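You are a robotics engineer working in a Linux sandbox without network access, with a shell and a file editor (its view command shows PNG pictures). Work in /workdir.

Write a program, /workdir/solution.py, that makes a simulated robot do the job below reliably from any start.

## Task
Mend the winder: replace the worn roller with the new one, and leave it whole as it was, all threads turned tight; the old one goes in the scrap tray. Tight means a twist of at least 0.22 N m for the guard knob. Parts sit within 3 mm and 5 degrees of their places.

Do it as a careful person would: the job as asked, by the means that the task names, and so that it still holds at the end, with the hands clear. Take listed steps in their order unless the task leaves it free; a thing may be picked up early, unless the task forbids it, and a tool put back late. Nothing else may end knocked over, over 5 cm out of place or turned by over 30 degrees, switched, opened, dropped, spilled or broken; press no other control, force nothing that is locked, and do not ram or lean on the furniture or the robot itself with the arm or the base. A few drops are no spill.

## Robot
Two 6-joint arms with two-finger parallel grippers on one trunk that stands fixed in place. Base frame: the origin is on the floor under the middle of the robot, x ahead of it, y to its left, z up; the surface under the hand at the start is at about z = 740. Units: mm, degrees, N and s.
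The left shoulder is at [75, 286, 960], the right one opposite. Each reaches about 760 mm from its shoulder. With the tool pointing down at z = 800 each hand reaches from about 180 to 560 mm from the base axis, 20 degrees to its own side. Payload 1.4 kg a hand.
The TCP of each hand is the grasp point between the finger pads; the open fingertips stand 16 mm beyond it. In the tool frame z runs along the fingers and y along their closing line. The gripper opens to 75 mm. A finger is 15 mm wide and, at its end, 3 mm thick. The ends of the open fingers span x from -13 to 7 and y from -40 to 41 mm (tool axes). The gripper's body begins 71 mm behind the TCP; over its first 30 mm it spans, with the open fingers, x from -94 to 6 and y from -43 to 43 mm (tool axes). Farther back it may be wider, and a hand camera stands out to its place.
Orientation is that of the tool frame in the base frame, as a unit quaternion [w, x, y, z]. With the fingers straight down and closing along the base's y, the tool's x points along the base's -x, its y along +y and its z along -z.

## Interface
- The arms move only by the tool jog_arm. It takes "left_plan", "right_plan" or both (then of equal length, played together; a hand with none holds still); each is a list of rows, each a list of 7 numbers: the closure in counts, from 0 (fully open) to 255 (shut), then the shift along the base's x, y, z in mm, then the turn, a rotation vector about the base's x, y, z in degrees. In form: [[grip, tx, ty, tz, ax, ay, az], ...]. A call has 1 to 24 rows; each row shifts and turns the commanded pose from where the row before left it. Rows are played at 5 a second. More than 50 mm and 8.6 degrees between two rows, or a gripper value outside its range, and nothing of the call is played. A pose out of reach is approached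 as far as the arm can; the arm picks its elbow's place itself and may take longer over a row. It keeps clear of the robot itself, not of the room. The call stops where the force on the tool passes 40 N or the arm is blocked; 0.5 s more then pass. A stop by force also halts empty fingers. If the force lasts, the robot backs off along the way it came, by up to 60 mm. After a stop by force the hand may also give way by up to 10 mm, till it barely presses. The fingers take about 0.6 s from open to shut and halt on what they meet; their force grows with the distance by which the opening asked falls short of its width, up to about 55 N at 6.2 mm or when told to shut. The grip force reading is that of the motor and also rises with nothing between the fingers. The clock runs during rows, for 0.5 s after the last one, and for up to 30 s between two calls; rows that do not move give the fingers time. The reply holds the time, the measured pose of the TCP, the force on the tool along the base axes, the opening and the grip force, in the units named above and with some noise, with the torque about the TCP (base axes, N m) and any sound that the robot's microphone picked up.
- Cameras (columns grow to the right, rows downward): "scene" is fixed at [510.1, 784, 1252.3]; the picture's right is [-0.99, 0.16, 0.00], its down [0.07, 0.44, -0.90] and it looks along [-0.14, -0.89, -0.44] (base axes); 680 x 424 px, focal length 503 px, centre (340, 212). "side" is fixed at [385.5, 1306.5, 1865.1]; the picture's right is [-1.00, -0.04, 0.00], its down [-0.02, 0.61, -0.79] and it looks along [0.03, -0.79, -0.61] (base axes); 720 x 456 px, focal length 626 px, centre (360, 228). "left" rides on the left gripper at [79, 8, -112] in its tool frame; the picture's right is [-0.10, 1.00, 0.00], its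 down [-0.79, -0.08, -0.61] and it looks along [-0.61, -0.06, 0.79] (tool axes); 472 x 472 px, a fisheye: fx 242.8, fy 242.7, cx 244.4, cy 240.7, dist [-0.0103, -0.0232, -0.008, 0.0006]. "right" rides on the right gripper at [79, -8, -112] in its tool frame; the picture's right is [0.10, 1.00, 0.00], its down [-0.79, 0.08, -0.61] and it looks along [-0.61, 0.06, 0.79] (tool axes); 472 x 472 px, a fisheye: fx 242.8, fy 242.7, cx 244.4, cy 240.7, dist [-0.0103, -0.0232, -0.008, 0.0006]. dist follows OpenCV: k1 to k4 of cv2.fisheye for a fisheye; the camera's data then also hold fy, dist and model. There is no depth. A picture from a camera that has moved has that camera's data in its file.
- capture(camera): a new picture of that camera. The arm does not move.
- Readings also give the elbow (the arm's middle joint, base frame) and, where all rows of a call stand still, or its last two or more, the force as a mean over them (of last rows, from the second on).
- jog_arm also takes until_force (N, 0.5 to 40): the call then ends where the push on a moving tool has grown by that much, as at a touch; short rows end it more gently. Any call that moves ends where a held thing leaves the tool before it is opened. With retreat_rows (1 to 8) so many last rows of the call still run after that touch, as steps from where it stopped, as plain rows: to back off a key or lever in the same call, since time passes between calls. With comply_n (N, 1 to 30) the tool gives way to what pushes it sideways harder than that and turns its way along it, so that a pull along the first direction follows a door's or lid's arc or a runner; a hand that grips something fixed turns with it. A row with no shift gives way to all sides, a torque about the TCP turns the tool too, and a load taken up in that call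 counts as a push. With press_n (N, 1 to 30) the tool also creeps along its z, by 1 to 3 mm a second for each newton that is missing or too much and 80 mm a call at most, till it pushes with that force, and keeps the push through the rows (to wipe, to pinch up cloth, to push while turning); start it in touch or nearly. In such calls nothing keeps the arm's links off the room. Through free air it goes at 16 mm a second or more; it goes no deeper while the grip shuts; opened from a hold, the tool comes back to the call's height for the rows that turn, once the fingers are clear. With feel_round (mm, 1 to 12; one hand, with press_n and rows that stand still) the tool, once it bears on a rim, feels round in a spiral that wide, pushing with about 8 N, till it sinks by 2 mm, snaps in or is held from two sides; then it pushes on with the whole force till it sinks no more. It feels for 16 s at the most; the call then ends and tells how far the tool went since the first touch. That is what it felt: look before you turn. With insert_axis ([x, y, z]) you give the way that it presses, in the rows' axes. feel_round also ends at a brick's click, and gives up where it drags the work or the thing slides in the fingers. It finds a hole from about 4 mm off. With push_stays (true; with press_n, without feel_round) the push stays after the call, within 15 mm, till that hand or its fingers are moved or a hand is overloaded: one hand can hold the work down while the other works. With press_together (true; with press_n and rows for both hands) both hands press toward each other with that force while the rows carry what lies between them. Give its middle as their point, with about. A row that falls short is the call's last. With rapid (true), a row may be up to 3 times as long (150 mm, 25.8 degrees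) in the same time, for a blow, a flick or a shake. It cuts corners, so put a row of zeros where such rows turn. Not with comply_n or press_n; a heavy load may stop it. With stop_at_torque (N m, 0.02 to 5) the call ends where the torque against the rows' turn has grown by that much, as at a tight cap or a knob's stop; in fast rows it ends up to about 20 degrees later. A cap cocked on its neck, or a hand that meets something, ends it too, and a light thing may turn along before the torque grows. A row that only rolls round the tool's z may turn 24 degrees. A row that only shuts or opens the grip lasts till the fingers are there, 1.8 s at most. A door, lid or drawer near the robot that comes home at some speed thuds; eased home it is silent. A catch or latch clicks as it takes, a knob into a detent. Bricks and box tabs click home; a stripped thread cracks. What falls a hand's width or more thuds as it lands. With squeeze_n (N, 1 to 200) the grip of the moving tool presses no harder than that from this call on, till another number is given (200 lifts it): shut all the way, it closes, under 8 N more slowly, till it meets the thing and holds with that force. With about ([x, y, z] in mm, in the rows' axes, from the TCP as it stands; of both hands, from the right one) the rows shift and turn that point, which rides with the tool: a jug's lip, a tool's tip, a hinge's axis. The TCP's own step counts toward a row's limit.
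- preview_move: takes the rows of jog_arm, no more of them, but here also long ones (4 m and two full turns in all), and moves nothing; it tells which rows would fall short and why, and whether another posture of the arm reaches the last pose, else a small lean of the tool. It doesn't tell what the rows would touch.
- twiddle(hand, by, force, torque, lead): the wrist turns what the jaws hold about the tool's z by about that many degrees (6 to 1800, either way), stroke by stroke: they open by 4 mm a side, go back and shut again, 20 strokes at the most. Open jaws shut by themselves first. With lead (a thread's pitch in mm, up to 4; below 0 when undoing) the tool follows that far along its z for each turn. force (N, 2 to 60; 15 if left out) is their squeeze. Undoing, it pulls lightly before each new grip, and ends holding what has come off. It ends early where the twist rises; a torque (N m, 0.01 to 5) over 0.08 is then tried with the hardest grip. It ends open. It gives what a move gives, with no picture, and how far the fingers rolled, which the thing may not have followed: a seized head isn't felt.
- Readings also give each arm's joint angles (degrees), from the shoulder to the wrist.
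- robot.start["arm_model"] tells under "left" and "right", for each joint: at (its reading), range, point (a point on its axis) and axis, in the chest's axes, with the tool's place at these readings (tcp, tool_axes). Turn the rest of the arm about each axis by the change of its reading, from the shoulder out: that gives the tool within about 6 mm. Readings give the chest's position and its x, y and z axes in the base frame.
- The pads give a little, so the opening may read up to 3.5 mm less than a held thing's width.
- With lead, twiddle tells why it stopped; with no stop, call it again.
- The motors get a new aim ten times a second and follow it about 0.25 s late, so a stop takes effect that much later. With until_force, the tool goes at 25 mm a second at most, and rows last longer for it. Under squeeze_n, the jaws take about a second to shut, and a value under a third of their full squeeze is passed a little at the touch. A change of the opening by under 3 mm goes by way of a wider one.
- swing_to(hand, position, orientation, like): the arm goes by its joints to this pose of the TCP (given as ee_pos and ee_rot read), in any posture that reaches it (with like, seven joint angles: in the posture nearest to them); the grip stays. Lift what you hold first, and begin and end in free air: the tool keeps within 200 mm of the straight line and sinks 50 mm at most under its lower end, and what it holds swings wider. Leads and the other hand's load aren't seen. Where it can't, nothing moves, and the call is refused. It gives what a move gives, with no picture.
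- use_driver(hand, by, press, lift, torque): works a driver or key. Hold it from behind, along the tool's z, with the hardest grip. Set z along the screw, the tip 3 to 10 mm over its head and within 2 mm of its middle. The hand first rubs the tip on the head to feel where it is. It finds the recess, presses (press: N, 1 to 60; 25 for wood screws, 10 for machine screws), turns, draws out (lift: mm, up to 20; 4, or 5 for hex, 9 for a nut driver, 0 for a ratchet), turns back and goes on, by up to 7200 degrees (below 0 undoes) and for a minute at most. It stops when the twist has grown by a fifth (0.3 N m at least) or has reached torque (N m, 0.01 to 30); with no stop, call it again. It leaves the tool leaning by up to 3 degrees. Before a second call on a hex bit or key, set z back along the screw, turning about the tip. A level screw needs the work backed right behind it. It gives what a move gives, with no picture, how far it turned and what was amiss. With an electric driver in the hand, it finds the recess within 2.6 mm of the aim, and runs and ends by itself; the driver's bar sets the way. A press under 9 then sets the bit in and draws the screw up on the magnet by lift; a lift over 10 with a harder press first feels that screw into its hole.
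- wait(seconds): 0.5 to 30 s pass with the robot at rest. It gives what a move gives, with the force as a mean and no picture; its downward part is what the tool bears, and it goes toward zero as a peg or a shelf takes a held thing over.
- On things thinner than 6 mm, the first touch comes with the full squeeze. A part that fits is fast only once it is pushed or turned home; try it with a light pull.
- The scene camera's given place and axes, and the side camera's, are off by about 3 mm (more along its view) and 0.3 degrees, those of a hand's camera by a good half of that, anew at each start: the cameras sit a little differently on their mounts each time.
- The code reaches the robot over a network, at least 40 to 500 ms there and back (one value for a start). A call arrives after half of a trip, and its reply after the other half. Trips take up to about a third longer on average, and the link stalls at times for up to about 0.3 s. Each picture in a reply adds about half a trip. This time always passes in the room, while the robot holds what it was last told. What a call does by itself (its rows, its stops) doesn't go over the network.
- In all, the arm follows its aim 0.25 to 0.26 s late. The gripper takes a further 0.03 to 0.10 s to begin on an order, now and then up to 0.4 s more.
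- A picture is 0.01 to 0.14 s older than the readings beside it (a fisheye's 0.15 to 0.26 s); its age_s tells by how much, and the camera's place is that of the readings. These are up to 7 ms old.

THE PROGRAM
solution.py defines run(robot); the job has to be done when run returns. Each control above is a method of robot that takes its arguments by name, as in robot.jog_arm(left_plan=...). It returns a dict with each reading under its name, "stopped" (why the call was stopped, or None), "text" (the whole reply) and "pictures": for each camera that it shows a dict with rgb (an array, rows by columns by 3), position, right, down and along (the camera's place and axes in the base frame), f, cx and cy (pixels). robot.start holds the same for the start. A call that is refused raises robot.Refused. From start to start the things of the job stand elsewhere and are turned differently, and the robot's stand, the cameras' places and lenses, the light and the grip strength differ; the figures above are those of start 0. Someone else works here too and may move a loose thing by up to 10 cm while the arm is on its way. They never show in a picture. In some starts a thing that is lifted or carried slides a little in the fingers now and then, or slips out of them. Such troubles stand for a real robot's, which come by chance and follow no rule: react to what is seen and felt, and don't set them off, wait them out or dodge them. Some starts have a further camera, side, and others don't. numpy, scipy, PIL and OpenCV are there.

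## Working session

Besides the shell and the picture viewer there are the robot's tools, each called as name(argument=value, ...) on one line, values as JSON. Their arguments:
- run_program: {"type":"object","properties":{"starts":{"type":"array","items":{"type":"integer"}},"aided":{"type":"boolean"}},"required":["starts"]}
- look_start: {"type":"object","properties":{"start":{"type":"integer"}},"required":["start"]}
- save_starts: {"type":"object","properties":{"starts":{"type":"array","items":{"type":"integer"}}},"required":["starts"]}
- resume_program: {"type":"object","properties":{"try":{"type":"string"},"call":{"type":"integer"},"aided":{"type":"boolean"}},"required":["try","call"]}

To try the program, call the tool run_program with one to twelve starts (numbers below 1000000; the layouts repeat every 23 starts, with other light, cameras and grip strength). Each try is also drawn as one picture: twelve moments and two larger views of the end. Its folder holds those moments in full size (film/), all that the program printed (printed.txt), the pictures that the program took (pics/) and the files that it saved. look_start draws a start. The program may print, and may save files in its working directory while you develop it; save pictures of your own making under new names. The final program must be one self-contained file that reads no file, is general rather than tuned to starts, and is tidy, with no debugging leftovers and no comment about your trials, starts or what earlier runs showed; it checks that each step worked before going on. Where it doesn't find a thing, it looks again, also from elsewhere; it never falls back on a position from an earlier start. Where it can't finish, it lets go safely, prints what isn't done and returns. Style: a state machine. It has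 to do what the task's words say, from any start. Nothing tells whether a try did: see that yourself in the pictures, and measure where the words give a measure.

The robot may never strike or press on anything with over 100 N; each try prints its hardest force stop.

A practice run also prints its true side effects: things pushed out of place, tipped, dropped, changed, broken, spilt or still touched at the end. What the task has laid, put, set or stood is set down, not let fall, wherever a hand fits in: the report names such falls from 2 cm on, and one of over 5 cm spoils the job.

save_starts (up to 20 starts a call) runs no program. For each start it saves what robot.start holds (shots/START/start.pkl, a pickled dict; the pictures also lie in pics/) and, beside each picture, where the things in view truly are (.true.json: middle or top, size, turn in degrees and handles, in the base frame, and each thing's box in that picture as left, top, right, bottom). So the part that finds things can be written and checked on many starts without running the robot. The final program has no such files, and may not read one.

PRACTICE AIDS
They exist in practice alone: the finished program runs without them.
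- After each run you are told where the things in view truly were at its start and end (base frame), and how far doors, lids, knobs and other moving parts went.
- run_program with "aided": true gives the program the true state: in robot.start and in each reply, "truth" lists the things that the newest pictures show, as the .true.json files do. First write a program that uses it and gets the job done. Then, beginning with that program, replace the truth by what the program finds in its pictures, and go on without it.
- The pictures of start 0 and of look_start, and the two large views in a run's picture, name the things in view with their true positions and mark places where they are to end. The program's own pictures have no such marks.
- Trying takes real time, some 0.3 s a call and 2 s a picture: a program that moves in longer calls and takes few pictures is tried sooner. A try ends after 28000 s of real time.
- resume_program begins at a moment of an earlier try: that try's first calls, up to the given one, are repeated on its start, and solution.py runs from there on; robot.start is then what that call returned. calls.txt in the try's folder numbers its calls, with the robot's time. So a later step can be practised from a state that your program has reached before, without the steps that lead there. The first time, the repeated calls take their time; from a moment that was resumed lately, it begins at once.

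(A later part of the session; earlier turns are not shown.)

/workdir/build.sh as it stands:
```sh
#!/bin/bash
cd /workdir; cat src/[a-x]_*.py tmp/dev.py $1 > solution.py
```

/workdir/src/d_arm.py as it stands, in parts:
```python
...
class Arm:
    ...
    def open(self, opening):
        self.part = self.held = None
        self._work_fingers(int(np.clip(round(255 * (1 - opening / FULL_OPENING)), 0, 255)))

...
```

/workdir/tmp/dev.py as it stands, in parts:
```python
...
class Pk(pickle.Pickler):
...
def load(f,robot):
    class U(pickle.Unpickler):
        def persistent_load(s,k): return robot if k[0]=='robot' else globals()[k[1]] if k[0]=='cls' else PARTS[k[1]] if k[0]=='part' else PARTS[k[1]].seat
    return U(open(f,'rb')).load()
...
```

```bash
cd /workdir && cat src/f_job.py && cat tmp/dev.py && cat tmp/e7.py
```

```text
# ---------------------------------------------------------------- the knob

KNOB_TRAVEL = STUD_TOP - KNOB.seat.p[2]
PULL = 8.0


class Strokes:
    """Turning the knob on its stud, as far with each grip as the right arm can."""

    def __init__(self, arm):
        self.arm = arm
        yaws, best = np.arange(-90, 151, 15), (0, None)
        for self.lean in range(0, 26, 5):
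            reached = [arm.margin_at(self.grip_at(yaw, KNOB_TRAVEL + 20)) > 0 for yaw in yaws]
            for i in range(len(yaws)):
                for j in range(i + 2, min(i + 13, len(yaws))):
                    worth = yaws[j] - yaws[i] + 100 - 2 * self.lean - 0.05 * abs(yaws[i] + yaws[j] - 60)
                    if all(reached[i:j + 1]) and worth > best[0]:
                        best = (worth, (yaws[i], yaws[j], self.lean))
        if best[1] is None:
            raise Trouble("the knob is out of reach")
        self.low, self.high, self.lean = best[1]
        print("   strokes", best[1])

    def grip_at(self, yaw, rise=KNOB_TRAVEL - 2):
        return KNOB.grasp(standing(KNOB.seat.p + rise * UP, yaw), self.lean)

    def take(self, yaw, squeeze, rise=KNOB_TRAVEL - 2, look=False):
        """Open, turn the hand to this yaw and grip the knob."""
        arm = self.arm
        arm.open(KNOB.width + 22)
        start = yaw_of(arm.pose)
        count = int(abs(yaw - start) / 13) + 2
        arm.through([self.grip_at(start + (yaw - start) * part, rise) for part in eased(count)], rapid=True)
        if look:
            arm.look()
        print("   back", arm.pose.to(self.grip_at(yaw, rise)))
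        arm.trim(self.grip_at(yaw, rise), within=2, height=3, lean=2, tries=3)
        arm.shut(squeeze)
        if abs(arm.gap - KNOB.width) > 3:
            raise Trouble("the fingers have missed the knob")

    def poses(self, angles, rises):
        """The tool's poses as the gripped knob is turned and raised by these amounts."""
        axis, here = KNOB.seat, self.arm.pose
        return [axis * standing(rise * UP, angle) * axis.inverse() * here for angle, rise in zip(angles, rises)]

    def turn_to(self, yaw, rise, **options):
        angle = yaw - yaw_of(self.arm.pose)
        parts = eased(int(abs(angle) / 11) + 2)
        self.arm.through(self.poses(angle * parts, rise * parts), rapid=True, **options)

    def comes_off(self):
        """Pull lightly, and tell whether the knob follows."""
        before = self.arm.pose.p[2]
        for needed in (1.2, PULL):
            self.arm.through(self.poses((0, 0, 0), PULL * vec(1, 2, 3) / 3))
            print("   pull", round(self.arm.pose.p[2] - before, 1), self.arm.reply["right_ft_force"])
            if self.arm.pose.p[2] - before < needed:
                return False
        return True

    def unscrew(self):
        """Ends with the knob in the hand."""
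        arm = self.arm
        for count in range(int(3 * 360 * KNOB_TRAVEL / THREAD_PITCH / (self.high - self.low))):
            self.take(self.low, 45 if count % 8 == 0 else SQUEEZE, look=count % 4 == 0)
            held = arm.pose.inverse() * standing(KNOB.seat.p + KNOB_TRAVEL * UP, yaw_of(arm.pose))
            self.turn_to(self.high, 0.5)
            if self.comes_off():
                arm.part, arm.held = KNOB, held
                return
        raise Trouble("the knob does not come off its stud")

    def start_thread(self):
        """With the knob in the hand over the stud: turn it on till it holds."""
        arm = self.arm
        for offset in ((0, 0), (0, 0), (1.5, 0), (-1.5, 0), (0, 1.5), (0, -1.5)):
            on_stud = standing([*(KNOB.seat.p[:2] + offset), STUD_TOP], 0.5 * (self.low + self.high)) * arm.held.inverse()
            arm.line(on_stud.shifted(4 * UP), speed=30)
            arm.look()
            ok = arm.trim(on_stud.shifted(3 * UP), height=1.5)
            print("   over", ok, (arm.pose * arm.held).p)
            arm.line(on_stud.shifted(-2.5 * UP), speed=15)
            print("   on", (arm.pose * arm.held).p)
            self.turn_to(self.low, -2)
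            print("   turned", (arm.pose * arm.held).p)
            if not self.comes_off():
                return
            arm.line(arm.pose.shifted(5 * UP))
        raise Trouble("the knob's thread does not catch")

    def tighten(self):
        """Run the knob down with a grip so light that it slips when the knob is home, then pull it tight."""
        arm = self.arm
        for count in range(int(3 * 360 * KNOB_TRAVEL / THREAD_PITCH / (self.high - self.low))):
            self.take(self.high, 20, look=count % 4 == 3)
            self.turn_to(self.low, -0.5, relax=False)
            print("   in", count, round(yaw_of(arm.pose)), arm.twist)
            if arm.twist > 0.25 and self.pull_tight():
                return
        raise Trouble("the knob does not get tight")

    def pull_tight(self):
        """Turn on slowly with the hardest grip. Returns whether the knob resists as a tight one does."""
        arm = self.arm
        self.take(0.5 * (self.low + self.high) + 20, 55, rise=1)
        for pose in self.poses(-np.arange(4, 45, 4), np.zeros(11)):
            arm.through([pose], relax=False)
            print("   twist", round(yaw_of(arm.pose), 1), arm.reply["right_moment"], arm.reply["right_ft_force"])
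            if arm.twist > 0.6:
                return True
        return False


# ---------------------------------------------------------------- the job

class Job(Bench):
    """The states of the job. Each can be begun afresh after a mishap, and returns the next one's name."""

    def calibrate(self, arm):
        side = -1 if arm is self.right else 1
        for lookout in (None, (280, 100), (330, 220), (250, 0), (250, 330)):
            arm.refer_to(Pose(TABLE_HEIGHT * UP))
            if lookout:
                arm.swing(arm.joints_for(pointing_down([lookout[0], side * lookout[1], 240], lean=12)))
            view = arm.capture()
            winder = spot_winder(view)
            if winder is not None:
                arm.refer_to(winder)
                if arm.locate(view) >= 100:
                    return
        raise Trouble(f"the {arm.hand} hand's camera does not find the winder")

    def survey(self):
        self.calibrate(self.left)
        self.go_to_lookout(self.left, LOOKOUTS[1])
        self.find(self.left, TRAY)
        self.park(self.left)
        self.calibrate(self.right)
        self.find(self.right, NEW_ROLLER)
        return "take_off_knob"

    def take_off_knob(self):
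        arm = self.right
        if self.is_seated(KNOB):
            arm.open(KNOB.width + 22)
            self.travel(arm, pointing_down(KNOB.seat.p + (-15, 0, 70), lean=10))
            arm.look()
            strokes = Strokes(arm)
            arm.line(strokes.grip_at(max(0, strokes.low), 25))
            arm.look()
            arm.line(strokes.grip_at(max(0, strokes.low)), speed=40)
            strokes.unscrew()
            del self.places[KNOB]
            arm.line(arm.pose.shifted(12 * UP), speed=30)
            self.travel(arm, within_reach(arm, self.tool_for(arm, Pose([-80, -110, 110]))))
        else:
            self.pick_up(arm, KNOB)
        self.lay_aside(arm, -200)
        return "take_off_guard"

    def take_off_guard(self):
        self.pick_up(self.right, GUARD, self.leans_for_seat(GUARD))
        self.lay_aside(self.right, -50)
        return "take_off_collar"

    def take_off_collar(self):
        self.pick_up(self.right, COLLAR, self.leans_for_seat(COLLAR))
        self.set_down(self.right, Pose([-36, 64, BLOCK_BOX[1][2]]))
        return "take_off_worn_roller"

    def take_off_worn_roller(self):
        self.pick_up(self.right, WORN_ROLLER, self.leans_for_seat(WORN_ROLLER))
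        self.lay_aside(self.right, -self.right.winder.p[1] + 10)
        return "scrap_worn_roller"

    def scrap_worn_roller(self):
        arm = self.left
        self.park(self.right)
        self.pick_up(arm, WORN_ROLLER)
        self.go_to_lookout(arm, LOOKOUTS[1])
        self.find(arm, TRAY)
        self.set_down(arm, Pose(self.places[TRAY].p + TRAY_FLOOR * UP))
        self.go_to_lookout(arm, LOOKOUTS[1])
        arm.look()
        self.park(arm)
        return "fit_new_roller"

    def fit_new_roller(self):
        self.pick_up(self.right, NEW_ROLLER, self.leans_for_seat(NEW_ROLLER))
        self.thread_on(NEW_ROLLER, PIN_TOP)
        return "fit_collar"

    def fit_collar(self):
        self.pick_up(self.right, COLLAR, self.leans_for_seat(COLLAR))
        self.thread_on(COLLAR, PIN_TOP)
        return "fit_guard"

    def fit_guard(self):
        self.pick_up(self.right, GUARD, self.leans_for_seat(GUARD))
        self.thread_on(GUARD, STUD_TOP)
        return "fit_knob"

    def fit_knob(self):
        arm = self.right
        arm.look()
        strokes = Strokes(arm)
        self.pick_up(arm, KNOB, [strokes.lean])
        self.travel(arm, self.tool_for(arm, standing(KNOB.seat.p + (KNOB_TRAVEL + 18) * UP, 0.5 * (strokes.low + strokes.high))))
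        self.check_hold(arm)
        strokes.start_thread()
        self.places[KNOB] = KNOB.seat
        return "tighten_knob"

    def tighten_knob(self):
        Strokes(self.right).tighten()
        return "withdraw"

    def withdraw(self):
        arm = self.right
        arm.open(KNOB.width + 22)
        arm.line(within_reach(arm, arm.pose.shifted(HOVER * UP)))
        self.go_to_lookout(arm, LOOKOUTS[0])
        arm.look()
        return "done"

    def let_go(self):
        """After a mishap: set down what a hand holds, and lift the empty hands clear."""
        for arm in (self.right, self.left):
            if arm.part and abs(arm.gap - arm.part.width) < 4:
                arm.line(within_reach(arm, arm.pose.shifted(max(0, 130 - arm.pose.p[2]) * UP)), speed=40)
                self.lay_aside(arm, arm.pose.p[1])
            else:
                arm.open(max(arm.gap + 12, 45))
                arm.line(within_reach(arm, arm.pose.shifted(max(0, 140 - arm.pose.p[2]) * UP)))


def run(robot):
    job, state, mishaps = Job(robot), "survey", 0
    while state != "done":
        try:
            state, mishaps = getattr(job, state)(), 0
        except (Trouble, robot.Refused) as trouble:
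            mishaps += 1
            print(f"{state}: {trouble}")
            job.let_go()
            if mishaps > 0:
                print("Not done.")
                return


# ======== DEV
import pickle, sys, types, traceback
np.set_printoptions(precision=2,suppress=True,linewidth=160)
LOG=[]; MOVES=[]; CALLS=[]; PLAYS=[]
PARTS={p.name:p for p in (KNOB,GUARD,COLLAR,WORN_ROLLER,NEW_ROLLER,TRAY)}
class Proxy:
    def __init__(s,robot,n=0): s.r=robot; s.n=n; s.start=robot.start; s.Refused=robot.Refused; s.t=robot.start.get('t',0); s.truth=None; s.state=''
    def __getattr__(s,name):
        f=getattr(s.r,name)
        def call(**k):
            r=f(**k); s.n+=1; s.t=r.get('t',s.t)
            if name=='capture': s.truth=r.get('truth')
            else: CALLS.append((s.n,s.state,name,k,{a:b for a,b in r.items() if a!='pictures'}))
            if r.get('stopped'): print('   STOP',s.n,r['stopped'])
            extra=[l[:300] for l in r['text'].split('\n') if l.strip() and not l.startswith(('left_','right_','chest','t:'))]
            if extra and name!='capture' and not all(l.startswith(QUIET) for l in extra): print('   TEXT',s.n,extra)
            return r
        return call
_capture,_locate,_learn=Arm.capture,Arm.locate,Arm._learn
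def locate(arm,v):
    p0=arm.pose; n=_locate(arm,v); t=arm.pose; R=arm.robot
    LOG.append(dict(tag=f'{R.state} {sys._getframe(2).f_code.co_name}',n=n,call=R.n,t=R.t,hand=arm.hand,rgb=v.rgb.astype(np.uint8),gain=v.gain,p=v.pose.p,R=v.pose.R,focal=v.focal,centre=v.centre,dist=v.dist,q=arm.q,gap=arm.gap,tp=t.p,tR=t.R,d=p0.to(t),truth=R.truth,part=arm.part and arm.part.name,held=arm.held and (arm.held.p,arm.held.R)))
    print(f'  pic {len(LOG)-1} call {R.n} {arm.hand[0]} n {n} d {norm(p0.to(t)[:3]):.1f} at',t.p.round(1),round(yaw_of(t)))
    return n
def learn(arm,wanted,ways):
    MOVES.append((arm.hand,sys._getframe(1).f_code.co_name,wanted,arm.q,ways,arm.lag.copy(),arm.sag.copy())); _learn(arm,wanted,ways)
_play=Arm.play
def play(arm,path,**o):
    q0=arm.q; r=_play(arm,path,**o)
    PLAYS.append(dict(call=arm.robot.n,hand=arm.hand,who=[sys._getframe(i).f_code.co_name for i in (1,2,3)],q0=q0,path=np.array(path),sag=arm.sag.copy(),lag=arm.lag_at(path[-1]),q=arm.q,part=arm.part and arm.part.name,f=arm.reply[arm.hand+'_ft_force'],pose=arm.pose.p,want=arm.pose_at(path[-1]).p))
    return r
Arm.locate,Arm._learn,Arm.play=locate,learn,play
QUIET=('right joints allow','left joints allow')
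class Pk(pickle.Pickler):
    def persistent_id(s,o):
        if isinstance(o,Part): return ('part',o.name)
        if isinstance(o,Proxy): return ('robot',)
        if isinstance(o,type) and o.__name__ in ('Pose','Arm','Chain','Job','Strokes'): return ('cls',o.__name__)
        for p in PARTS.values():
            if p.seat is not None and o is p.seat: return ('seat',p.name)
    def reducer_override(s,o):
        if type(o).__name__ in ('Pose','Arm','Chain','Job','Strokes'): return object.__new__,(type(o),),o.__dict__
        return NotImplemented
def load(f,robot):
    class U(pickle.Unpickler):
        def persistent_load(s,k): return robot if k[0]=='robot' else globals()[k[1]] if k[0]=='cls' else PARTS[k[1]] if k[0]=='part' else PARTS[k[1]].seat
    return U(open(f,'rb')).load()
def hook(name):
    f=getattr(Job,name)
    def g(job):
        R=job.right.robot; R.state=name
        print(f'STATE {name} call {R.n} t {R.t}', 'lag',job.right.lag,'sag',job.right.sag)
        Pk(open(f'state_{R.n}.pkl','wb')).dump((name,job))
        if name==STOP: raise SystemExit
        return f(job)
    setattr(Job,name,g)
for _n in list(Job.__dict__):
    if _n.startswith(('survey','take_off','scrap','fit_','tighten','withdraw','inspect')): hook(_n)
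RESUME=STOP=MAIN=None
_run=run
def run(robot):
    R=Proxy(robot,RESUME[1] if RESUME else 0)
    try:
        if RESUME:
            name,job=load(f'/workdir/runs/{RESUME[0]}/state_{RESUME[1]}.pkl',R)
            Job.survey=lambda job: name
            Job.__new__=lambda cls,*a: job
            Job.__init__=lambda *a: None
        if MAIN: MAIN(R)
        else: _run(R)
    except BaseException:
        print("TRACE"," | ".join(l.strip() for l in traceback.format_exc().split("\n") if "File" in l or "Error" in l or "Trouble" in l)[-700:])
    print('END call',R.n,'t',R.t)
    pickle.dump(LOG,open('log.pkl','wb')); pickle.dump(MOVES,open('moves.pkl','wb')); pickle.dump(CALLS,open('calls.pkl','wb')); pickle.dump(PLAYS,open('plays.pkl','wb'))
    print('\n'*1500)
def MAIN(R):
    job=Job(R); arm=job.right
    job.survey()
    T=lambda name:[t for t in R.truth if t['name']==name]
    tray=[t for l in LOG for t in l['truth'] if t['name']=='scrap tray'][0]
    o=np.r_[np.array(tray.get('centre',tray.get('top')))[:2]-(0,290),740]
    k=int(abs(R.start['right_ee_pos'][0]*10))%3
    roller=job.places[NEW_ROLLER].p
    def drop(arm,wish,name,spots,tilts):
        part=arm.part
        others=[p.p[:2] for q,p in job.places.items()]
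        spot=max(spots,key=lambda s:min(100,min(norm(np.array(s)-p) for p in others)))
        job.travel(arm,pointing_down([*spot,55],45,tilts[k]))
        job.check_hold(arm); arm.open(74); R.wait(seconds=1.5)
        R.state='drop '+name
        job.travel(arm,pointing_down([spot[0]-20,spot[1],170],20,10)); arm.look()
        t=sorted(T(name),key=lambda t:t['centre'][2])
        if not t: print('LOST',name); return
        c=np.array(t[0]['centre'])-o; print('DROP',name,'from',spot,'to',c,'tilt',t[0]['tilt'],'dist',round(norm(c[:2]-spot)))
        if c[2]<0: return
        job.places[part]=Pose([*c[:2],0])
        for z,yaw,lean in ((110,70,0),(75,20,10)):
            try: job.travel(arm,pointing_down([*c[:2],z],yaw,lean)); arm.look()
            except Trouble as e: print(e)
    job.lay_aside=lambda arm,wish: drop(arm,wish,'guard knob',[(-30,-270),(-30,-380),(-100,-230)],(0,5,30))
    job.take_off_knob()
    job.lay_aside=lambda arm,wish: (job.travel(arm,pointing_down([-115,-20 if roller[1]<-120 or roller[0]>0 else -150,70],0,5)),arm.open(55),job.lift(arm,100),job.places.update({GUARD:standing([*arm.pose.p[:2],0])}),setattr(R,'state','drop roller guard'),arm.look())
    job.take_off_guard()
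    job.set_down=lambda arm,place: drop(arm,0,'spacer collar',[(-90,-300),(20,-340),(-70,-420),(-110,-180)],(0,35,40))
    job.take_off_collar()
    job.lay_aside=lambda arm,wish: drop(arm,0,'worn roller',[(-90,-300),(20,-340),(-70,-420),(-110,-180),(-110,90)],(0,15,45))
    job.take_off_worn_roller()
```

```bash
cd /workdir && python3 - <<'E'
s=open('tmp/dev.py').read()
s=s.replace("        Pk(open(f'state_{R.n}.pkl','wb')).dump((name,job))\n","        try: Pk(open(f'state_{R.n}.pkl','wb')).dump((name,job))\n        except Exception as e: print('no pickle')\n")
open('tmp/dev.py','w').write(s)
E
./build.sh tmp/e7.py; cat tmp/lg.py; cat tmp/show.py; cat tmp/tr.py
```

```text
from lib import *
import pickle
np.set_printoptions(precision=2,suppress=True,linewidth=200)
_c={}
def log(run):
    if run not in _c: _c[run]=pickle.load(open(f'/workdir/runs/{run}/log.pkl','rb'))
    return _c[run]
def view(run,i):
    l=log(run)[i]
    v=View(dict(position=l['p'],right=l['R'][:,0],down=l['R'][:,1],along=l['R'][:,2],f=l['focal'][0],fy=l['focal'][1],cx=l['centre'][0],cy=l['centre'][1],dist=l['dist'],rgb=l['rgb']))
    v.gain=l.get('gain',v.gain); v.tool=Pose(l['tp'],l['tR']); v.tag=l['tag']; v.l=l
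    return v
def tri(obs):
    A=np.zeros((3,3));b=np.zeros(3)
    for p,d in obs:
        M=np.eye(3)-np.outer(d,d);A+=M;b+=M@p
    x=np.linalg.solve(A,b); return x,[round(norm(np.cross(x-p,d)),2) for p,d in obs]
def draw(v,pts,k=3,box=(0,0,472,472),cols=None,base=None):
    x0,y0,x1,y1=box
    im=cv2.resize(np.clip(v.rgb[y0:y1,x0:x1,::-1]*v.gain[::-1],0,255).astype(np.uint8),None,fx=k,fy=k,interpolation=cv2.INTER_CUBIC) if base is None else base
    for j,P in enumerate(pts):
        P=np.array(P,float)
        if len(P)==0: continue
        px=v.pixels(P) if P.shape[-1]==3 else P
        for u in px: cv2.circle(im,tuple(np.round(((u+.5-(x0,y0))*k-.5)*16).astype(int).tolist()),12,(cols or [(255,0,255),(255,255,0),(0,255,255),(255,255,255)])[j%4],-1,cv2.LINE_AA,4)
    return im
def grid(ims,cols,out):
    ims=list(ims)
    while len(ims)%cols: ims.append(ims[0]*0)
    cv2.imwrite(out,np.vstack([np.hstack(ims[i:i+cols]) for i in range(0,len(ims),cols)]))
def boxpts(lo,hi,step=3):
    P=[]
    for a in range(3):
        o=[b for b in range(3) if b!=a]
        for u in (lo[o[0]],hi[o[0]]):
            for w in (lo[o[1]],hi[o[1]]):
                for t in np.arange(lo[a],hi[a],step):
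                    p=[0,0,0];p[a]=t;p[o[0]]=u;p[o[1]]=w;P.append(p)
    return np.array(P)
def circ(c,r,n=24): a=np.arange(n)*2*np.pi/n; return np.array(c)+r*np.c_[np.cos(a),np.sin(a),0*a]
import sys,pickle,cv2,numpy as np
# show.py run out cols scale x0 y0 x1 y1 idx...
a=sys.argv; L=pickle.load(open(f'runs/{a[1]}/log.pkl','rb')); cols=int(a[3]);k=float(a[4]);x0,y0,x1,y1=map(int,a[5:9]);ims=[]
for i in map(int,a[9:]):
    im=cv2.resize(L[i]['rgb'][y0:y1,x0:x1,::-1],None,fx=k,fy=k,interpolation=cv2.INTER_CUBIC)
    cv2.putText(im,f"{i} {L[i]['tag']}",(3,14),0,.5,(0,255,255)); ims.append(im)
while len(ims)%cols: ims.append(ims[0]*0)
cv2.imwrite(a[2],np.vstack([np.hstack(ims[i:i+cols]) for i in range(0,len(ims),cols)]))
from lg import *
import sys,json
# tr.py run name a b : truth of a part in the winder frame against the estimate in the hand
run,name,a,b=sys.argv[1],sys.argv[2],int(sys.argv[3]),int(sys.argv[4])
L=log(run); o=None
for l in L:
    for t in l['truth'] or []:
        if t['name']=='scrap tray' and o is None: o=np.array(t.get('centre',t.get('top')))[:2]-(0,290)
o=np.r_[o,740]
for i,l in enumerate(L):
    if a<=i<=b:
        T=[(np.array(t['centre'])-o,t['tilt']) for t in l['truth'] or [] if t['name']==name]
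        e=''
        if l['held']:
            p=Pose(l['tp'],l['tR'])*Pose(*l['held']); part=[q for q in (KNOB,GUARD,COLLAR,WORN_ROLLER,NEW_ROLLER) if q.name==l['part']][0]
            c={'guard knob':(0,0,13),'guard':(0,-28,12)}.get(part.name,part.middle); e=f'est {p.at(c).round(1)} tilt {tilt_of(p):.1f}'
        print(i,l['call'],l['hand'][0],l['tag'][-18:],'tool',l['tp'].round(1),'gap',l['gap'],'true',*[f'{c} t{t}' for c,t in T],e)
```

run_program(starts=[0,5,7,9,10,12,13,15], aided=true)

```text
start 0: the program ran to its end; ended at 338 s after 165 calls; force stops 0; side effects: none; picture: runs/023_start0/film.png
truly, at the start (base frame, mm): roller middle [389.0, -334.0, 752.0], turned -133.0 degrees; idler wheel middle [458.0, -50.0, 795.0], turned -90.0 degrees; roller guard middle [435.0, -72.0, 833.0], turned -90.0 degrees; guard knob middle [435.0, -105.0, 838.0], turned -90.0 degrees; worn roller middle [413.0, -50.0, 795.0], turned -90.0 degrees; scrap tray top [435.0, 240.0, 744.0], turned 0.0 degrees; scrap tray middle [435.0, 240.0, 754.0], turned 0.0 degrees
truly, at the end (base frame, mm): roller middle [389.0, -334.0, 752.0], turned -133.0 degrees; idler wheel middle [458.0, -50.0, 795.0], turned -90.0 degrees; spacer collar middle [392.0, -447.0, 749.0], turned -27.0 degrees; spacer collar middle [458.0, -50.0, 814.0], turned -90.0 degrees; roller guard middle [321.0, -98.0, 752.0], turned -88.0 degrees; guard knob middle [434.0, -368.0, 753.0], turned -46.0 degrees; worn roller middle [336.0, -216.0, 752.0], turned -45.0 degrees; scrap tray top [435.0, 240.0, 744.0], turned 0.0 degrees; scrap tray middle [435.0, 240.0, 754.0], turned 0.0 degrees; leaflet middle [726.0, 11.0, 873.0], turned -110.0 degrees
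 [ -46.7 -397.7  107.1] 70
  pic 26 call 142 r n 144 d 0.9 at [ -41.5 -397.6   76.3] 20
STATE take_off_worn_roller call 142 t 298.4 lag [0.59 0.16 0.39 1.01 1.21 1.13] sag [ 0.19  0.   -0.04 -0.33 -0.03  0.24]
no pickle
  pic 27 call 147 r n 166 d 3.3 at [-25.3  -2.2 104. ] 0
  pic 28 call 149 r n 110 d 0.8 at [-21.    1.1  69.7] 1
  pic 29 call 152 r n 123 d 0.6 at [-22.2   0.8  66. ] 1
   grasp worn roller 0.66 [ 0.37 -0.48 -0.   -0.   -0.   -0.  ] lean 0 yaw -0.0 gap 43.3
  pic 30 call 154 r n 173 d 0.3 at [-22.9   0.6 128.3] 1
   hold worn roller 0.9 [-1.04  0.05  2.47  0.    0.09  0.  ]
  pic 31 call 157 r n 61 d 3.4 at [-112.7 -178.    56.5] 45
   hold worn roller 0.92 [ 0.06 -0.    0.11 -0.    0.85 -0.  ]
  pic 32 call 161 r n 147 d 1.4 at [-131.  -179.1  172.1] 20
DROP worn roller from (-110, -180) to [ -99. -166.   12.] tilt 0 dist 18
  pic 33 call 163 r n 119 d 1.4 at [ -97.1 -166.2  111.2] 70
  pic 34 call 165 r n 129 d 1.5 at [ -98.1 -164.4   76.5] 20
END call 165 t 337.7

start 5: the program ran to its end; ended at 394 s after 177 calls; force stops 0; side effects: none; picture: runs/023_start5/film.png
truly, at the start (base frame, mm): roller middle [451.0, -410.0, 752.0], turned 144.0 degrees; idler wheel middle [508.0, -100.0, 795.0], turned -90.0 degrees; roller guard middle [485.0, -122.0, 833.0], turned -90.0 degrees; guard knob middle [485.0, -155.0, 838.0], turned -90.0 degrees; worn roller middle [463.0, -100.0, 795.0], turned -90.0 degrees; scrap tray top [485.0, 190.0, 744.0], turned 0.0 degrees; scrap tray middle [485.0, 190.0, 754.0], turned 0.0 degrees
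truly, at the end (base frame, mm): roller middle [451.0, -410.0, 752.0], turned 144.0 degrees; idler wheel middle [508.0, -100.0, 795.0], turned -90.0 degrees; spacer collar middle [508.0, -100.0, 814.0], turned -90.0 degrees; roller guard middle [368.0, -148.0, 752.0], turned -89.0 degrees; guard knob middle [409.0, -338.0, 757.0], turned 74.0 degrees; worn roller middle [382.0, -8.0, 752.0], turned -45.0 degrees; scrap tray top [485.0, 190.0, 744.0], turned 0.0 degrees; scrap tray middle [485.0, 190.0, 754.0], turned 0.0 degrees; leaflet middle [743.0, -131.0, 873.0], turned -71.0 degrees
0 at [ -31.6 -378.5  109.5] 70
  pic 26 call 152 r n 128 d 1.7 at [ -31.9 -377.2   76.1] 20
STATE take_off_worn_roller call 152 t 347.3 lag [0.6  0.07 0.51 1.11 1.08 1.19] sag [-0.13 -0.17 -0.18  0.24  0.06 -0.25]
no pickle
  pic 27 call 157 r n 182 d 3.4 at [-22.2  -3.4 108.2] 0
  pic 28 call 159 r n 138 d 0.8 at [-19.7   1.1  71.3] 0
  pic 29 call 162 r n 134 d 0.2 at [-21.3   0.4  66.1] 0
   grasp worn roller 0.46 [ 0.76 -1.06 -0.   -0.   -0.   -0.  ] lean 5 yaw -0.0 gap 43.3
  pic 30 call 165 r n 188 d 0.7 at [-21.7   0.1 129.3] 0
   hold worn roller 0.84 [-1.5  -0.3   2.59 -0.01  0.49  0.  ]
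  pic 31 call 168 r n 66 d 2.0 at [-112.5   86.4   50.4] 45
   hold worn roller 0.86 [ 0.3  -0.23 -0.29 -0.    1.6   0.  ]
  pic 32 call 173 r n 178 d 2.0 at [-129.4   92.3  171.7] 20
DROP worn roller from (-110, 90) to [-103.   92.   12.] tilt 0 dist 7
  pic 33 call 175 r n 96 d 2.6 at [-100.4   89.2  111. ] 69
  pic 34 call 177 r n 94 d 2.4 at [-104.9   93.2   72.6] 20
END call 177 t 393.7

start 7: the program ran to its end; ended at 354 s after 159 calls; force stops 0; side effects: none; picture: runs/023_start7/film.png
truly, at the start (base frame, mm): roller middle [453.0, -425.0, 752.0], turned -31.0 degrees; idler wheel middle [508.0, -150.0, 795.0], turned -90.0 degrees; roller guard middle [485.0, -172.0, 833.0], turned -90.0 degrees; guard knob middle [485.0, -205.0, 838.0], turned -90.0 degrees; worn roller middle [463.0, -150.0, 795.0], turned -90.0 degrees; scrap tray top [485.0, 140.0, 744.0], turned 0.0 degrees; scrap tray middle [485.0, 140.0, 754.0], turned 0.0 degrees
truly, at the end (base frame, mm): roller middle [453.0, -425.0, 752.0], turned -31.0 degrees; idler wheel middle [508.0, -150.0, 795.0], turned -90.0 degrees; spacer collar middle [400.0, -278.0, 749.0], turned -27.0 degrees; spacer collar middle [508.0, -150.0, 814.0], turned -90.0 degrees; roller guard middle [370.0, -196.0, 752.0], turned -91.0 degrees; guard knob middle [433.0, -527.0, 757.0], turned 168.0 degrees; worn roller middle [382.0, -55.0, 752.0], turned -44.0 degrees; scrap tray top [485.0, 140.0, 744.0], turned 0.0 degrees; scrap tray middle [485.0, 140.0, 754.0], turned 0.0 degrees; leaflet middle [748.0, -86.0, 873.0], turned -71.0 degrees
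9 at [ -90.4 -127.5  109.3] 70
  pic 26 call 136 r n 181 d 1.0 at [ -86.6 -128.3   74.1] 20
STATE take_off_worn_roller call 136 t 313.2 lag [0.56 0.1  0.54 1.05 1.05 1.25] sag [-0.25 -0.09 -0.03 -0.37 -0.23 -0.31]
no pickle
  pic 27 call 141 r n 153 d 1.4 at [-22.8  -1.2 109. ] 0
  pic 28 call 143 r n 113 d 0.7 at [-19.7   0.6  68.4] 0
  pic 29 call 146 r n 117 d 0.3 at [-20.4   0.2  66.1] -1
   grasp worn roller 0.7 [ 0.4  -0.38 -0.   -0.    0.   -0.  ] lean 5 yaw -0.0 gap 43.5
  pic 30 call 148 r n 163 d 0.6 at [-21.5  -0.3 126.8] 0
   hold worn roller 0.82 [-0.77  0.04  2.13  0.    0.68 -0.  ]
  pic 31 call 151 r n 58 d 0.9 at [-112.2   87.2   52.3] 45
   hold worn roller 0.94 [-0.39  0.03  1.72  0.    2.03 -0.  ]
  pic 32 call 155 r n 160 d 1.1 at [-129.5   90.3  171.5] 20
DROP worn roller from (-110, 90) to [-103.   95.   12.] tilt 0 dist 9
  pic 33 call 157 r n 85 d 0.6 at [-102.7   95.1  109.8] 70
  pic 34 call 159 r n 79 d 0.4 at [-101.5   96.5   73.2] 20
END call 159 t 353.8

start 9: the program ran to its end; ended at 376 s after 168 calls; force stops 0; side effects: none; picture: runs/023_start9/film.png
truly, at the start (base frame, mm): roller middle [431.0, -280.0, 752.0], turned 74.0 degrees; idler wheel middle [457.0, 0.0, 795.0], turned -90.0 degrees; spacer collar middle [413.0, 0.0, 814.0], turned -90.0 degrees; spacer collar middle [458.0, 0.0, 814.0], turned -90.0 degrees; roller guard middle [435.0, -22.0, 833.0], turned -90.0 degrees; guard knob middle [435.0, -55.0, 838.0], turned -90.0 degrees; worn roller middle [413.0, 0.0, 795.0], turned -90.0 degrees; scrap tray top [435.0, 290.0, 744.0], turned 0.0 degrees; scrap tray middle [435.0, 290.0, 754.0], turned 0.0 degrees
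truly, at the end (base frame, mm): roller middle [431.0, -280.0, 752.0], turned 74.0 degrees; idler wheel middle [457.0, 0.0, 795.0], turned -90.0 degrees; spacer collar middle [326.0, -177.0, 747.0], turned -45.0 degrees; spacer collar middle [458.0, 0.0, 814.0], turned -90.0 degrees; roller guard middle [324.0, -44.0, 752.0], turned -92.0 degrees; guard knob middle [407.0, -376.0, 753.0], turned -4.0 degrees; worn roller middle [327.0, 85.0, 752.0], turned -45.0 degrees; scrap tray top [435.0, 290.0, 744.0], turned 0.0 degrees; scrap tray middle [435.0, 290.0, 754.0], turned 0.0 degrees
 d 0.4 at [-109.9 -176.7  109.1] 70
  pic 26 call 144 r n 110 d 0.4 at [-110.7 -178.7   73.8] 20
STATE take_off_worn_roller call 144 t 331.0 lag [0.7  0.14 0.61 1.03 0.79 1.17] sag [-0.3  -0.09 -0.17  0.04 -0.09 -0.23]
no pickle
  pic 27 call 149 r n 87 d 2.3 at [-21.3  -3.1 106.9] 0
  pic 28 call 151 r n 67 d 0.7 at [-21.8   1.4  70.3] 0
  pic 29 call 154 r n 62 d 0.8 at [-24.2  -0.   61.3] 0
   grasp worn roller 0.74 [ 0.21 -0.37 -0.   -0.   -0.   -0.  ] lean 0 yaw -0.0 gap 43.3
  pic 30 call 156 r n 96 d 0.4 at [-24.3   0.5 122.4] 0
   hold worn roller 0.87 [-0.86  0.06  1.77  0.01 -0.33  0.  ]
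  pic 31 call 159 r n 31 d 0.9 at [-110.4   86.    47.4] 45
   hold worn roller 0.87 [-0.35  0.1   1.29  0.01  1.67 -0.  ]
  pic 32 call 164 r n 89 d 1.9 at [-130.2   89.1  168.7] 20
DROP worn roller from (-110, 90) to [-108.   85.   12.] tilt 0 dist 5
  pic 33 call 166 r n 68 d 1.5 at [-107.    82.2  108.3] 70
  pic 34 call 168 r n 44 d 1.5 at [-109.2   85.2   72.5] 20
END call 168 t 375.9

start 10: the program ran to its end; ended at 352 s after 165 calls; force stops 0; side effects: none; picture: runs/023_start10/film.png
truly, at the start (base frame, mm): roller middle [481.0, -257.0, 752.0], turned -101.0 degrees; idler wheel middle [457.0, 0.0, 795.0], turned -90.0 degrees; spacer collar middle [413.0, 0.0, 814.0], turned -90.0 degrees; roller guard middle [435.0, -22.0, 833.0], turned -90.0 degrees; guard knob middle [435.0, -55.0, 838.0], turned -90.0 degrees; worn roller middle [413.0, 0.0, 795.0], turned -90.0 degrees; scrap tray top [435.0, 290.0, 744.0], turned 0.0 degrees; scrap tray middle [435.0, 290.0, 754.0], turned 0.0 degrees; leaflet middle [672.0, -40.0, 873.0], turned -80.0 degrees
truly, at the end (base frame, mm): roller middle [481.0, -257.0, 752.0], turned -101.0 degrees; idler wheel middle [458.0, 0.0, 795.0], turned -90.0 degrees; spacer collar middle [381.0, -284.0, 747.0], turned -1.0 degrees; spacer collar middle [458.0, 0.0, 814.0], turned -90.0 degrees; roller guard middle [316.0, -46.0, 752.0], turned -90.0 degrees; guard knob middle [465.0, -415.0, 753.0], turned 65.0 degrees; worn roller middle [373.0, -405.0, 752.0], turned -45.0 degrees; scrap tray top [435.0, 290.0, 744.0], turned 0.0 degrees; scrap tray middle [435.0, 290.0, 754.0], turned 0.0 degrees
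 -49.9 -285.7  109.4] 70
  pic 26 call 140 r n 180 d 1.5 at [ -54.9 -284.2   76.2] 20
STATE take_off_worn_roller call 140 t 306.7 lag [0.64 0.15 0.74 1.06 1.21 1.26] sag [ 0.26  0.03 -0.01 -0.6  -0.08  0.22]
no pickle
  pic 27 call 145 r n 159 d 2.0 at [-22.5  -3.1 105.3] 0
  pic 28 call 147 r n 130 d 1.1 at [-20.6   0.1  67.3] -1
  pic 29 call 150 r n 127 d 0.4 at [-21.9  -0.9  62.1] -1
   grasp worn roller 0.64 [ 0.86 -0.24 -0.   -0.    0.   -0.  ] lean 10 yaw -0.0 gap 43.3
  pic 30 call 152 r n 162 d 0.6 at [-24.   -2.5 123.3] -1
   hold worn roller 0.96 [-0.28 -0.03  1.53  0.    2.01 -0.  ]
  pic 31 call 157 r n 81 d 2.0 at [ -73.5 -420.1   53.7] 45
   hold worn roller 1.0 [-0.15 -0.02  1.57  0.01  3.01 -0.  ]
  pic 32 call 161 r n 161 d 0.8 at [ -86.8 -421.4  171.1] 20
DROP worn roller from (-70, -420) to [ -62. -405.   12.] tilt 0 dist 17
  pic 33 call 163 r n 10 d 0.6 at [ -61.1 -407.   108.8] 70
  pic 34 call 165 r n 132 d 0.6 at [ -60.3 -405.5   75.8] 20
END call 165 t 351.5

start 12: the program ran to its end; ended at 383 s after 179 calls; force stops 0; side effects: none; picture: runs/023_start12/film.png
truly, at the start (base frame, mm): roller middle [579.0, -334.0, 752.0], turned 159.0 degrees; idler wheel middle [508.0, -50.0, 795.0], turned -90.0 degrees; roller guard middle [485.0, -72.0, 833.0], turned -90.0 degrees; guard knob middle [485.0, -105.0, 838.0], turned -90.0 degrees; worn roller middle [463.0, -50.0, 795.0], turned -90.0 degrees; scrap tray top [485.0, 240.0, 744.0], turned 0.0 degrees; scrap tray middle [485.0, 240.0, 754.0], turned 0.0 degrees
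truly, at the end (base frame, mm): roller middle [579.0, -334.0, 752.0], turned 159.0 degrees; idler wheel middle [508.0, -50.0, 795.0], turned -90.0 degrees; spacer collar middle [461.0, -413.0, 749.0], turned -38.0 degrees; roller guard middle [362.0, -98.0, 752.0], turned -87.0 degrees; guard knob middle [391.0, -355.0, 753.0], turned -110.0 degrees; worn roller middle [385.0, -217.0, 752.0], turned -45.0 degrees; scrap tray top [485.0, 240.0, 744.0], turned 0.0 degrees; scrap tray middle [485.0, 240.0, 754.0], turned 0.0 degrees; leaflet middle [747.0, -25.0, 873.0], turned -86.0 degrees
 -25.5 -360.2  106.9] 70
  pic 27 call 153 r n 118 d 0.4 at [ -24.8 -361.6   75.1] 20
STATE take_off_worn_roller call 153 t 334.8 lag [ 0.68 -0.06  0.25  0.72  1.13  1.18] sag [-0.15 -0.31  0.62 -0.67 -0.16 -0.12]
no pickle
  pic 28 call 158 r n 81 d 2.3 at [-18.8  -0.2 113.2] 0
  pic 29 call 160 r n 86 d 0.2 at [-22.    0.5  68. ] 1
  pic 30 call 163 r n 87 d 0.1 at [-22.8  -0.4  64.7] 0
   grasp worn roller 0.66 [ 1.08  0.24 -0.   -0.    0.   -0.  ] lean 10 yaw -0.0 gap 43.6
  pic 31 call 167 r n 92 d 0.8 at [-24.1  -0.8 119.6] 0
   hold worn roller 0.94 [-0.72  0.04  1.97  0.    0.63 -0.  ]
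  pic 32 call 171 r n 58 d 2.1 at [-112.3 -179.6   55. ] 46
   hold worn roller 0.9 [-0.21  0.08  1.31 -0.    2.28  0.  ]
  pic 33 call 175 r n 146 d 0.8 at [-127.7 -179.2  166.8] 20
DROP worn roller from (-110, -180) to [-100. -167.   12.] tilt 0 dist 16
  pic 34 call 177 r n 96 d 1.0 at [-100.5 -168.6  108.4] 70
  pic 35 call 179 r n 121 d 1.0 at [ -99.4 -167.9   76.5] 20
END call 179 t 382.6

start 13: the program ran to its end; ended at 394 s after 165 calls; force stops 0; side effects: none; picture: runs/023_start13/film.png
truly, at the start (base frame, mm): roller middle [497.0, -311.0, 752.0], turned 12.0 degrees; idler wheel middle [458.0, 0.0, 795.0], turned -90.0 degrees; roller guard middle [435.0, -22.0, 833.0], turned -90.0 degrees; guard knob middle [435.0, -55.0, 838.0], turned -90.0 degrees; worn roller middle [413.0, 0.0, 795.0], turned -90.0 degrees; scrap tray top [435.0, 290.0, 744.0], turned 0.0 degrees; scrap tray middle [435.0, 290.0, 754.0], turned 0.0 degrees
truly, at the end (base frame, mm): roller middle [497.0, -311.0, 752.0], turned 12.0 degrees; idler wheel middle [458.0, 0.0, 795.0], turned -90.0 degrees; spacer collar middle [385.0, -255.0, 747.0], turned -28.0 degrees; spacer collar middle [458.0, 0.0, 814.0], turned -90.0 degrees; roller guard middle [322.0, -42.0, 752.0], turned -92.0 degrees; guard knob middle [432.0, -230.0, 753.0], turned -47.0 degrees; worn roller middle [370.0, -404.0, 752.0], turned -45.0 degrees; scrap tray top [435.0, 290.0, 744.0], turned 0.0 degrees; scrap tray middle [435.0, 290.0, 754.0], turned 0.0 degrees
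 at [ -48.  -255.4  109. ] 70
  pic 27 call 141 r n 164 d 1.2 at [ -51.5 -254.4   74.2] 21
STATE take_off_worn_roller call 141 t 344.5 lag [0.57 0.04 0.39 1.14 0.93 1.1 ] sag [-0.06  0.29  0.1  -0.52  0.06 -0.08]
no pickle
  pic 28 call 146 r n 108 d 2.8 at [-21.1   0.1 105.3] 0
  pic 29 call 148 r n 83 d 0.3 at [-21.3   0.9  68.3] 0
  pic 30 call 151 r n 90 d 0.8 at [-22.3  -0.1  64.6] 0
   grasp worn roller 0.31 [ 0.83  0.17 -0.    0.   -0.   -0.  ] lean 5 yaw -0.0 gap 43.3
  pic 31 call 153 r n 109 d 0.7 at [-22.7  -0.8 124.9] 0
   hold worn roller 0.88 [-1.37  0.31  2.32  0.01  1.45 -0.  ]
  pic 32 call 157 r n 51 d 2.0 at [ -72.9 -417.3   55.4] 45
   hold worn roller 0.88 [ 0.17  0.08  0.06  0.    1.24 -0.  ]
  pic 33 call 161 r n 131 d 2.1 at [ -90.1 -417.2  171.6] 20
DROP worn roller from (-70, -420) to [ -65. -404.   12.] tilt 0 dist 17
  pic 34 call 163 r n 19 d 1.1 at [ -63.9 -403.8  109.8] 70
  pic 35 call 165 r n 136 d 1.0 at [ -64.3 -403.8   76.5] 20
END call 165 t 392.9

start 15: the program ran to its end; ended at 361 s after 168 calls; force stops 0; side effects: none; picture: runs/023_start15/film.png
truly, at the start (base frame, mm): roller middle [404.0, -462.0, 752.0], turned 161.0 degrees; idler wheel middle [508.0, -100.0, 795.0], turned -90.0 degrees; spacer collar middle [463.0, -100.0, 814.0], turned -90.0 degrees; spacer collar middle [508.0, -100.0, 814.0], turned -90.0 degrees; roller guard middle [485.0, -122.0, 833.0], turned -90.0 degrees; guard knob middle [485.0, -155.0, 838.0], turned -90.0 degrees; worn roller middle [463.0, -100.0, 795.0], turned -90.0 degrees; scrap tray top [485.0, 190.0, 744.0], turned 0.0 degrees; scrap tray middle [485.0, 190.0, 754.0], turned 0.0 degrees
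truly, at the end (base frame, mm): idler wheel middle [507.0, -100.0, 795.0], turned -90.0 degrees; spacer collar middle [332.0, -297.0, 747.0], turned -100.0 degrees; spacer collar middle [507.0, -100.0, 814.0], turned -90.0 degrees; roller guard middle [373.0, -146.0, 752.0], turned -91.0 degrees; guard knob middle [456.0, -370.0, 753.0], turned -3.0 degrees; worn roller middle [374.0, -11.0, 752.0], turned -45.0 degrees; scrap tray top [485.0, 190.0, 744.0], turned 0.0 degrees; scrap tray middle [485.0, 190.0, 754.0], turned 0.0 degrees; leaflet middle [792.0, 3.0, 873.0], turned -96.0 degrees
1.7 at [-151.8 -197.7  110. ] 70
  pic 26 call 144 r n 86 d 1.6 at [-154.2 -197.2   73.8] 20
STATE take_off_worn_roller call 144 t 319.0 lag [0.46 0.01 0.84 1.26 0.73 1.07] sag [ 0.16 -0.38 -0.02  0.05  0.19  0.14]
no pickle
  pic 27 call 149 r n 158 d 1.5 at [-21.5  -1.5 108.4] 0
  pic 28 call 151 r n 105 d 0.6 at [-20.   -0.3  69.5] 0
  pic 29 call 154 r n 111 d 0.7 at [-22.2  -0.4  64.2] 0
   grasp worn roller 0.7 [ 0.65 -0.36 -0.   -0.   -0.   -0.  ] lean 0 yaw -0.0 gap 43.2
  pic 30 call 156 r n 163 d 0.4 at [-23.2  -0.8 124.9] 0
   hold worn roller 0.85 [-0.79  0.05  1.89  0.    0.17  0.  ]
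  pic 31 call 159 r n 48 d 0.7 at [-111.5   89.4   52.7] 45
   hold worn roller 0.88 [-0.54  0.    1.79  0.01  1.89 -0.  ]
  pic 32 call 164 r n 154 d 1.1 at [-128.8   88.7  170.1] 20
DROP worn roller from (-110, 90) to [-111.   89.   12.] tilt 0 dist 1
  pic 33 call 166 r n 79 d 1.3 at [-110.4   87.6  111.4] 70
  pic 34 call 168 r n 77 d 1.8 at [-113.3   87.7   72.5] 20
END call 168 t 360.6
```

```bash
cd /workdir && grep -h -E "DROP|LOST" runs/023_*/printed.txt; for s in 0 5 7 12; do grep -E "pic|DROP" runs/023_start$s/printed.txt | cut -c1-80 | awk '/DROP/{print prev; print} {prev=$0}'; done; python3 - <<'E'
import pickle,cv2,numpy as np
ims=[]
for s in (0,5,7,12):
    L=pickle.load(open(f'runs/023_start{s}/log.pkl','rb'))
    idx=[i for i,l in enumerate(L) if l['tag'].startswith('drop')]
    print(s,[(i,L[i]['tag']) for i in idx])
    k=[i for i in idx if 'knob' in L[i]['tag']][:2]+[i for i in idx if 'collar' in L[i]['tag']][:2]
    row=[cv2.putText(np.ascontiguousarray(L[i]['rgb'][:,:,::-1]),f'{s}:{i}',(3,14),0,.5,(0,255,255)) for i in k]
    while len(row)<4: row.append(row[0]*0)
    ims.append(np.hstack(row))
cv2.imwrite('tmp/a.png',np.vstack(ims))
E
```

```text
DROP guard knob from (-30, -380) to [  -1. -318.   13.] tilt 180 dist 68
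DROP spacer collar from (-70, -420) to [ -43. -397.    9.] tilt 90 dist 35
DROP worn roller from (-110, -180) to [ -99. -166.   12.] tilt 0 dist 18
DROP guard knob from (-30, -380) to [  30. -415.   13.] tilt 180 dist 69
DROP spacer collar from (-90, -300) to [ -54. -284.    7.] tilt 0 dist 39
DROP worn roller from (-70, -420) to [ -62. -405.   12.] tilt 0 dist 17
DROP guard knob from (-30, -270) to [ -94. -305.   13.] tilt 180 dist 73
DROP spacer collar from (-70, -420) to [ -24. -363.    9.] tilt 90 dist 73
DROP worn roller from (-110, -180) to [-100. -167.   12.] tilt 0 dist 16
DROP guard knob from (-30, -270) to [  -3. -230.   13.] tilt 180 dist 48
DROP spacer collar from (-90, -300) to [ -50. -255.    7.] tilt 0 dist 60
DROP worn roller from (-70, -420) to [ -65. -404.   12.] tilt 0 dist 17
DROP guard knob from (-30, -270) to [ -29. -270.   13.] tilt 0 dist 1
DROP spacer collar from (-110, -180) to [-153. -197.    7.] tilt 180 dist 46
DROP worn roller from (-110, 90) to [-111.   89.   12.] tilt 0 dist 1
DROP guard knob from (-100, -230) to [ -76. -238.   17.] tilt 93 dist 25
DROP spacer collar from (-70, -420) to [ -32. -379.    7.] tilt 180 dist 56
DROP worn roller from (-110, 90) to [-103.   92.   12.] tilt 0 dist 7
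DROP guard knob from (-30, -380) to [ -52. -377.   17.] tilt 93 dist 22
DROP spacer collar from (-110, -180) to [ -85. -128.    9.] tilt 90 dist 58
DROP worn roller from (-110, 90) to [-103.   95.   12.] tilt 0 dist 9
DROP guard knob from (-30, -380) to [ -28. -376.   13.] tilt 0 dist 4
DROP spacer collar from (-110, -180) to [-109. -177.    7.] tilt 0 dist 3
DROP worn roller from (-110, 90) to [-108.   85.   12.] tilt 0 dist 5
  pic 11 call 99 r n 178 d 1.7 at [ -50.8 -379.   172.6] 20
DROP guard knob from (-30, -380) to [  -1. -318.   13.] tilt 180 dist 68
  pic 24 call 138 r n 159 d 1.4 at [ -89.2 -420.8  172. ] 20
DROP spacer collar from (-70, -420) to [ -43. -397.    9.] tilt 90 dist 35
  pic 32 call 161 r n 147 d 1.4 at [-131.  -179.1  172.1] 20
DROP worn roller from (-110, -180) to [ -99. -166.   12.] tilt 0 dist 18
  pic 11 call 106 r n 201 d 3.0 at [-122.6 -228.8  170.4] 20
DROP guard knob from (-100, -230) to [ -76. -238.   17.] tilt 93 dist 25
  pic 24 call 148 r n 151 d 1.2 at [ -90.1 -416.6  170. ] 21
DROP spacer collar from (-70, -420) to [ -32. -379.    7.] tilt 180 dist 56
  pic 32 call 173 r n 178 d 2.0 at [-129.4   92.3  171.7] 20
DROP worn roller from (-110, 90) to [-103.   92.   12.] tilt 0 dist 7
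  pic 11 call 94 r n 178 d 0.8 at [ -49.1 -379.7  172. ] 20
DROP guard knob from (-30, -380) to [ -52. -377.   17.] tilt 93 dist 22
  pic 24 call 131 r n 165 d 0.4 at [-129.2 -179.5  168.8] 20
DROP spacer collar from (-110, -180) to [ -85. -128.    9.] tilt 90 dist 58
  pic 32 call 155 r n 160 d 1.1 at [-129.5   90.3  171.5] 20
DROP worn roller from (-110, 90) to [-103.   95.   12.] tilt 0 dist 9
  pic 12 call 111 r n 190 d 1.4 at [ -46.  -268.3  168.7] 20
DROP guard knob from (-30, -270) to [ -94. -305.   13.] tilt 180 dist 73
  pic 25 call 149 r n 157 d 1.6 at [ -89.9 -417.7  167.5] 20
DROP spacer collar from (-70, -420) to [ -24. -363.    9.] tilt 90 dist 73
  pic 33 call 175 r n 146 d 0.8 at [-127.7 -179.2  166.8] 20
DROP worn roller from (-110, -180) to [-100. -167.   12.] tilt 0 dist 16
0 [(11, 'drop guard knob drop'), (12, 'drop guard knob drop'), (13, 'drop guard knob drop'), (18, 'drop roller guard <lambda>'), (24, 'drop spacer collar drop'), (25, 'drop spacer collar drop'), (26, 'drop spacer collar drop'), (32, 'drop worn roller drop'), (33, 'drop worn roller drop'), (34, 'drop worn roller drop')]
5 [(11, 'drop guard knob drop'), (12, 'drop guard knob drop'), (13, 'drop guard knob drop'), (18, 'drop roller guard <lambda>'), (24, 'drop spacer collar drop'), (25, 'drop spacer collar drop'), (26, 'drop spacer collar drop'), (32, 'drop worn roller drop'), (33, 'drop worn roller drop'), (34, 'drop worn roller drop')]
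7 [(11, 'drop guard knob drop'), (12, 'drop guard knob drop'), (13, 'drop guard knob drop'), (18, 'drop roller guard <lambda>'), (24, 'drop spacer collar drop'), (25, 'drop spacer collar drop'), (26, 'drop spacer collar drop'), (32, 'drop worn roller drop'), (33, 'drop worn roller drop'), (34, 'drop worn roller drop')]
12 [(12, 'drop guard knob drop'), (13, 'drop guard knob drop'), (14, 'drop guard knob drop'), (19, 'drop roller guard <lambda>'), (25, 'drop spacer collar drop'), (26, 'drop spacer collar drop'), (27, 'drop spacer collar drop'), (33, 'drop worn roller drop'), (34, 'drop worn roller drop'), (35, 'drop worn roller drop')]
```

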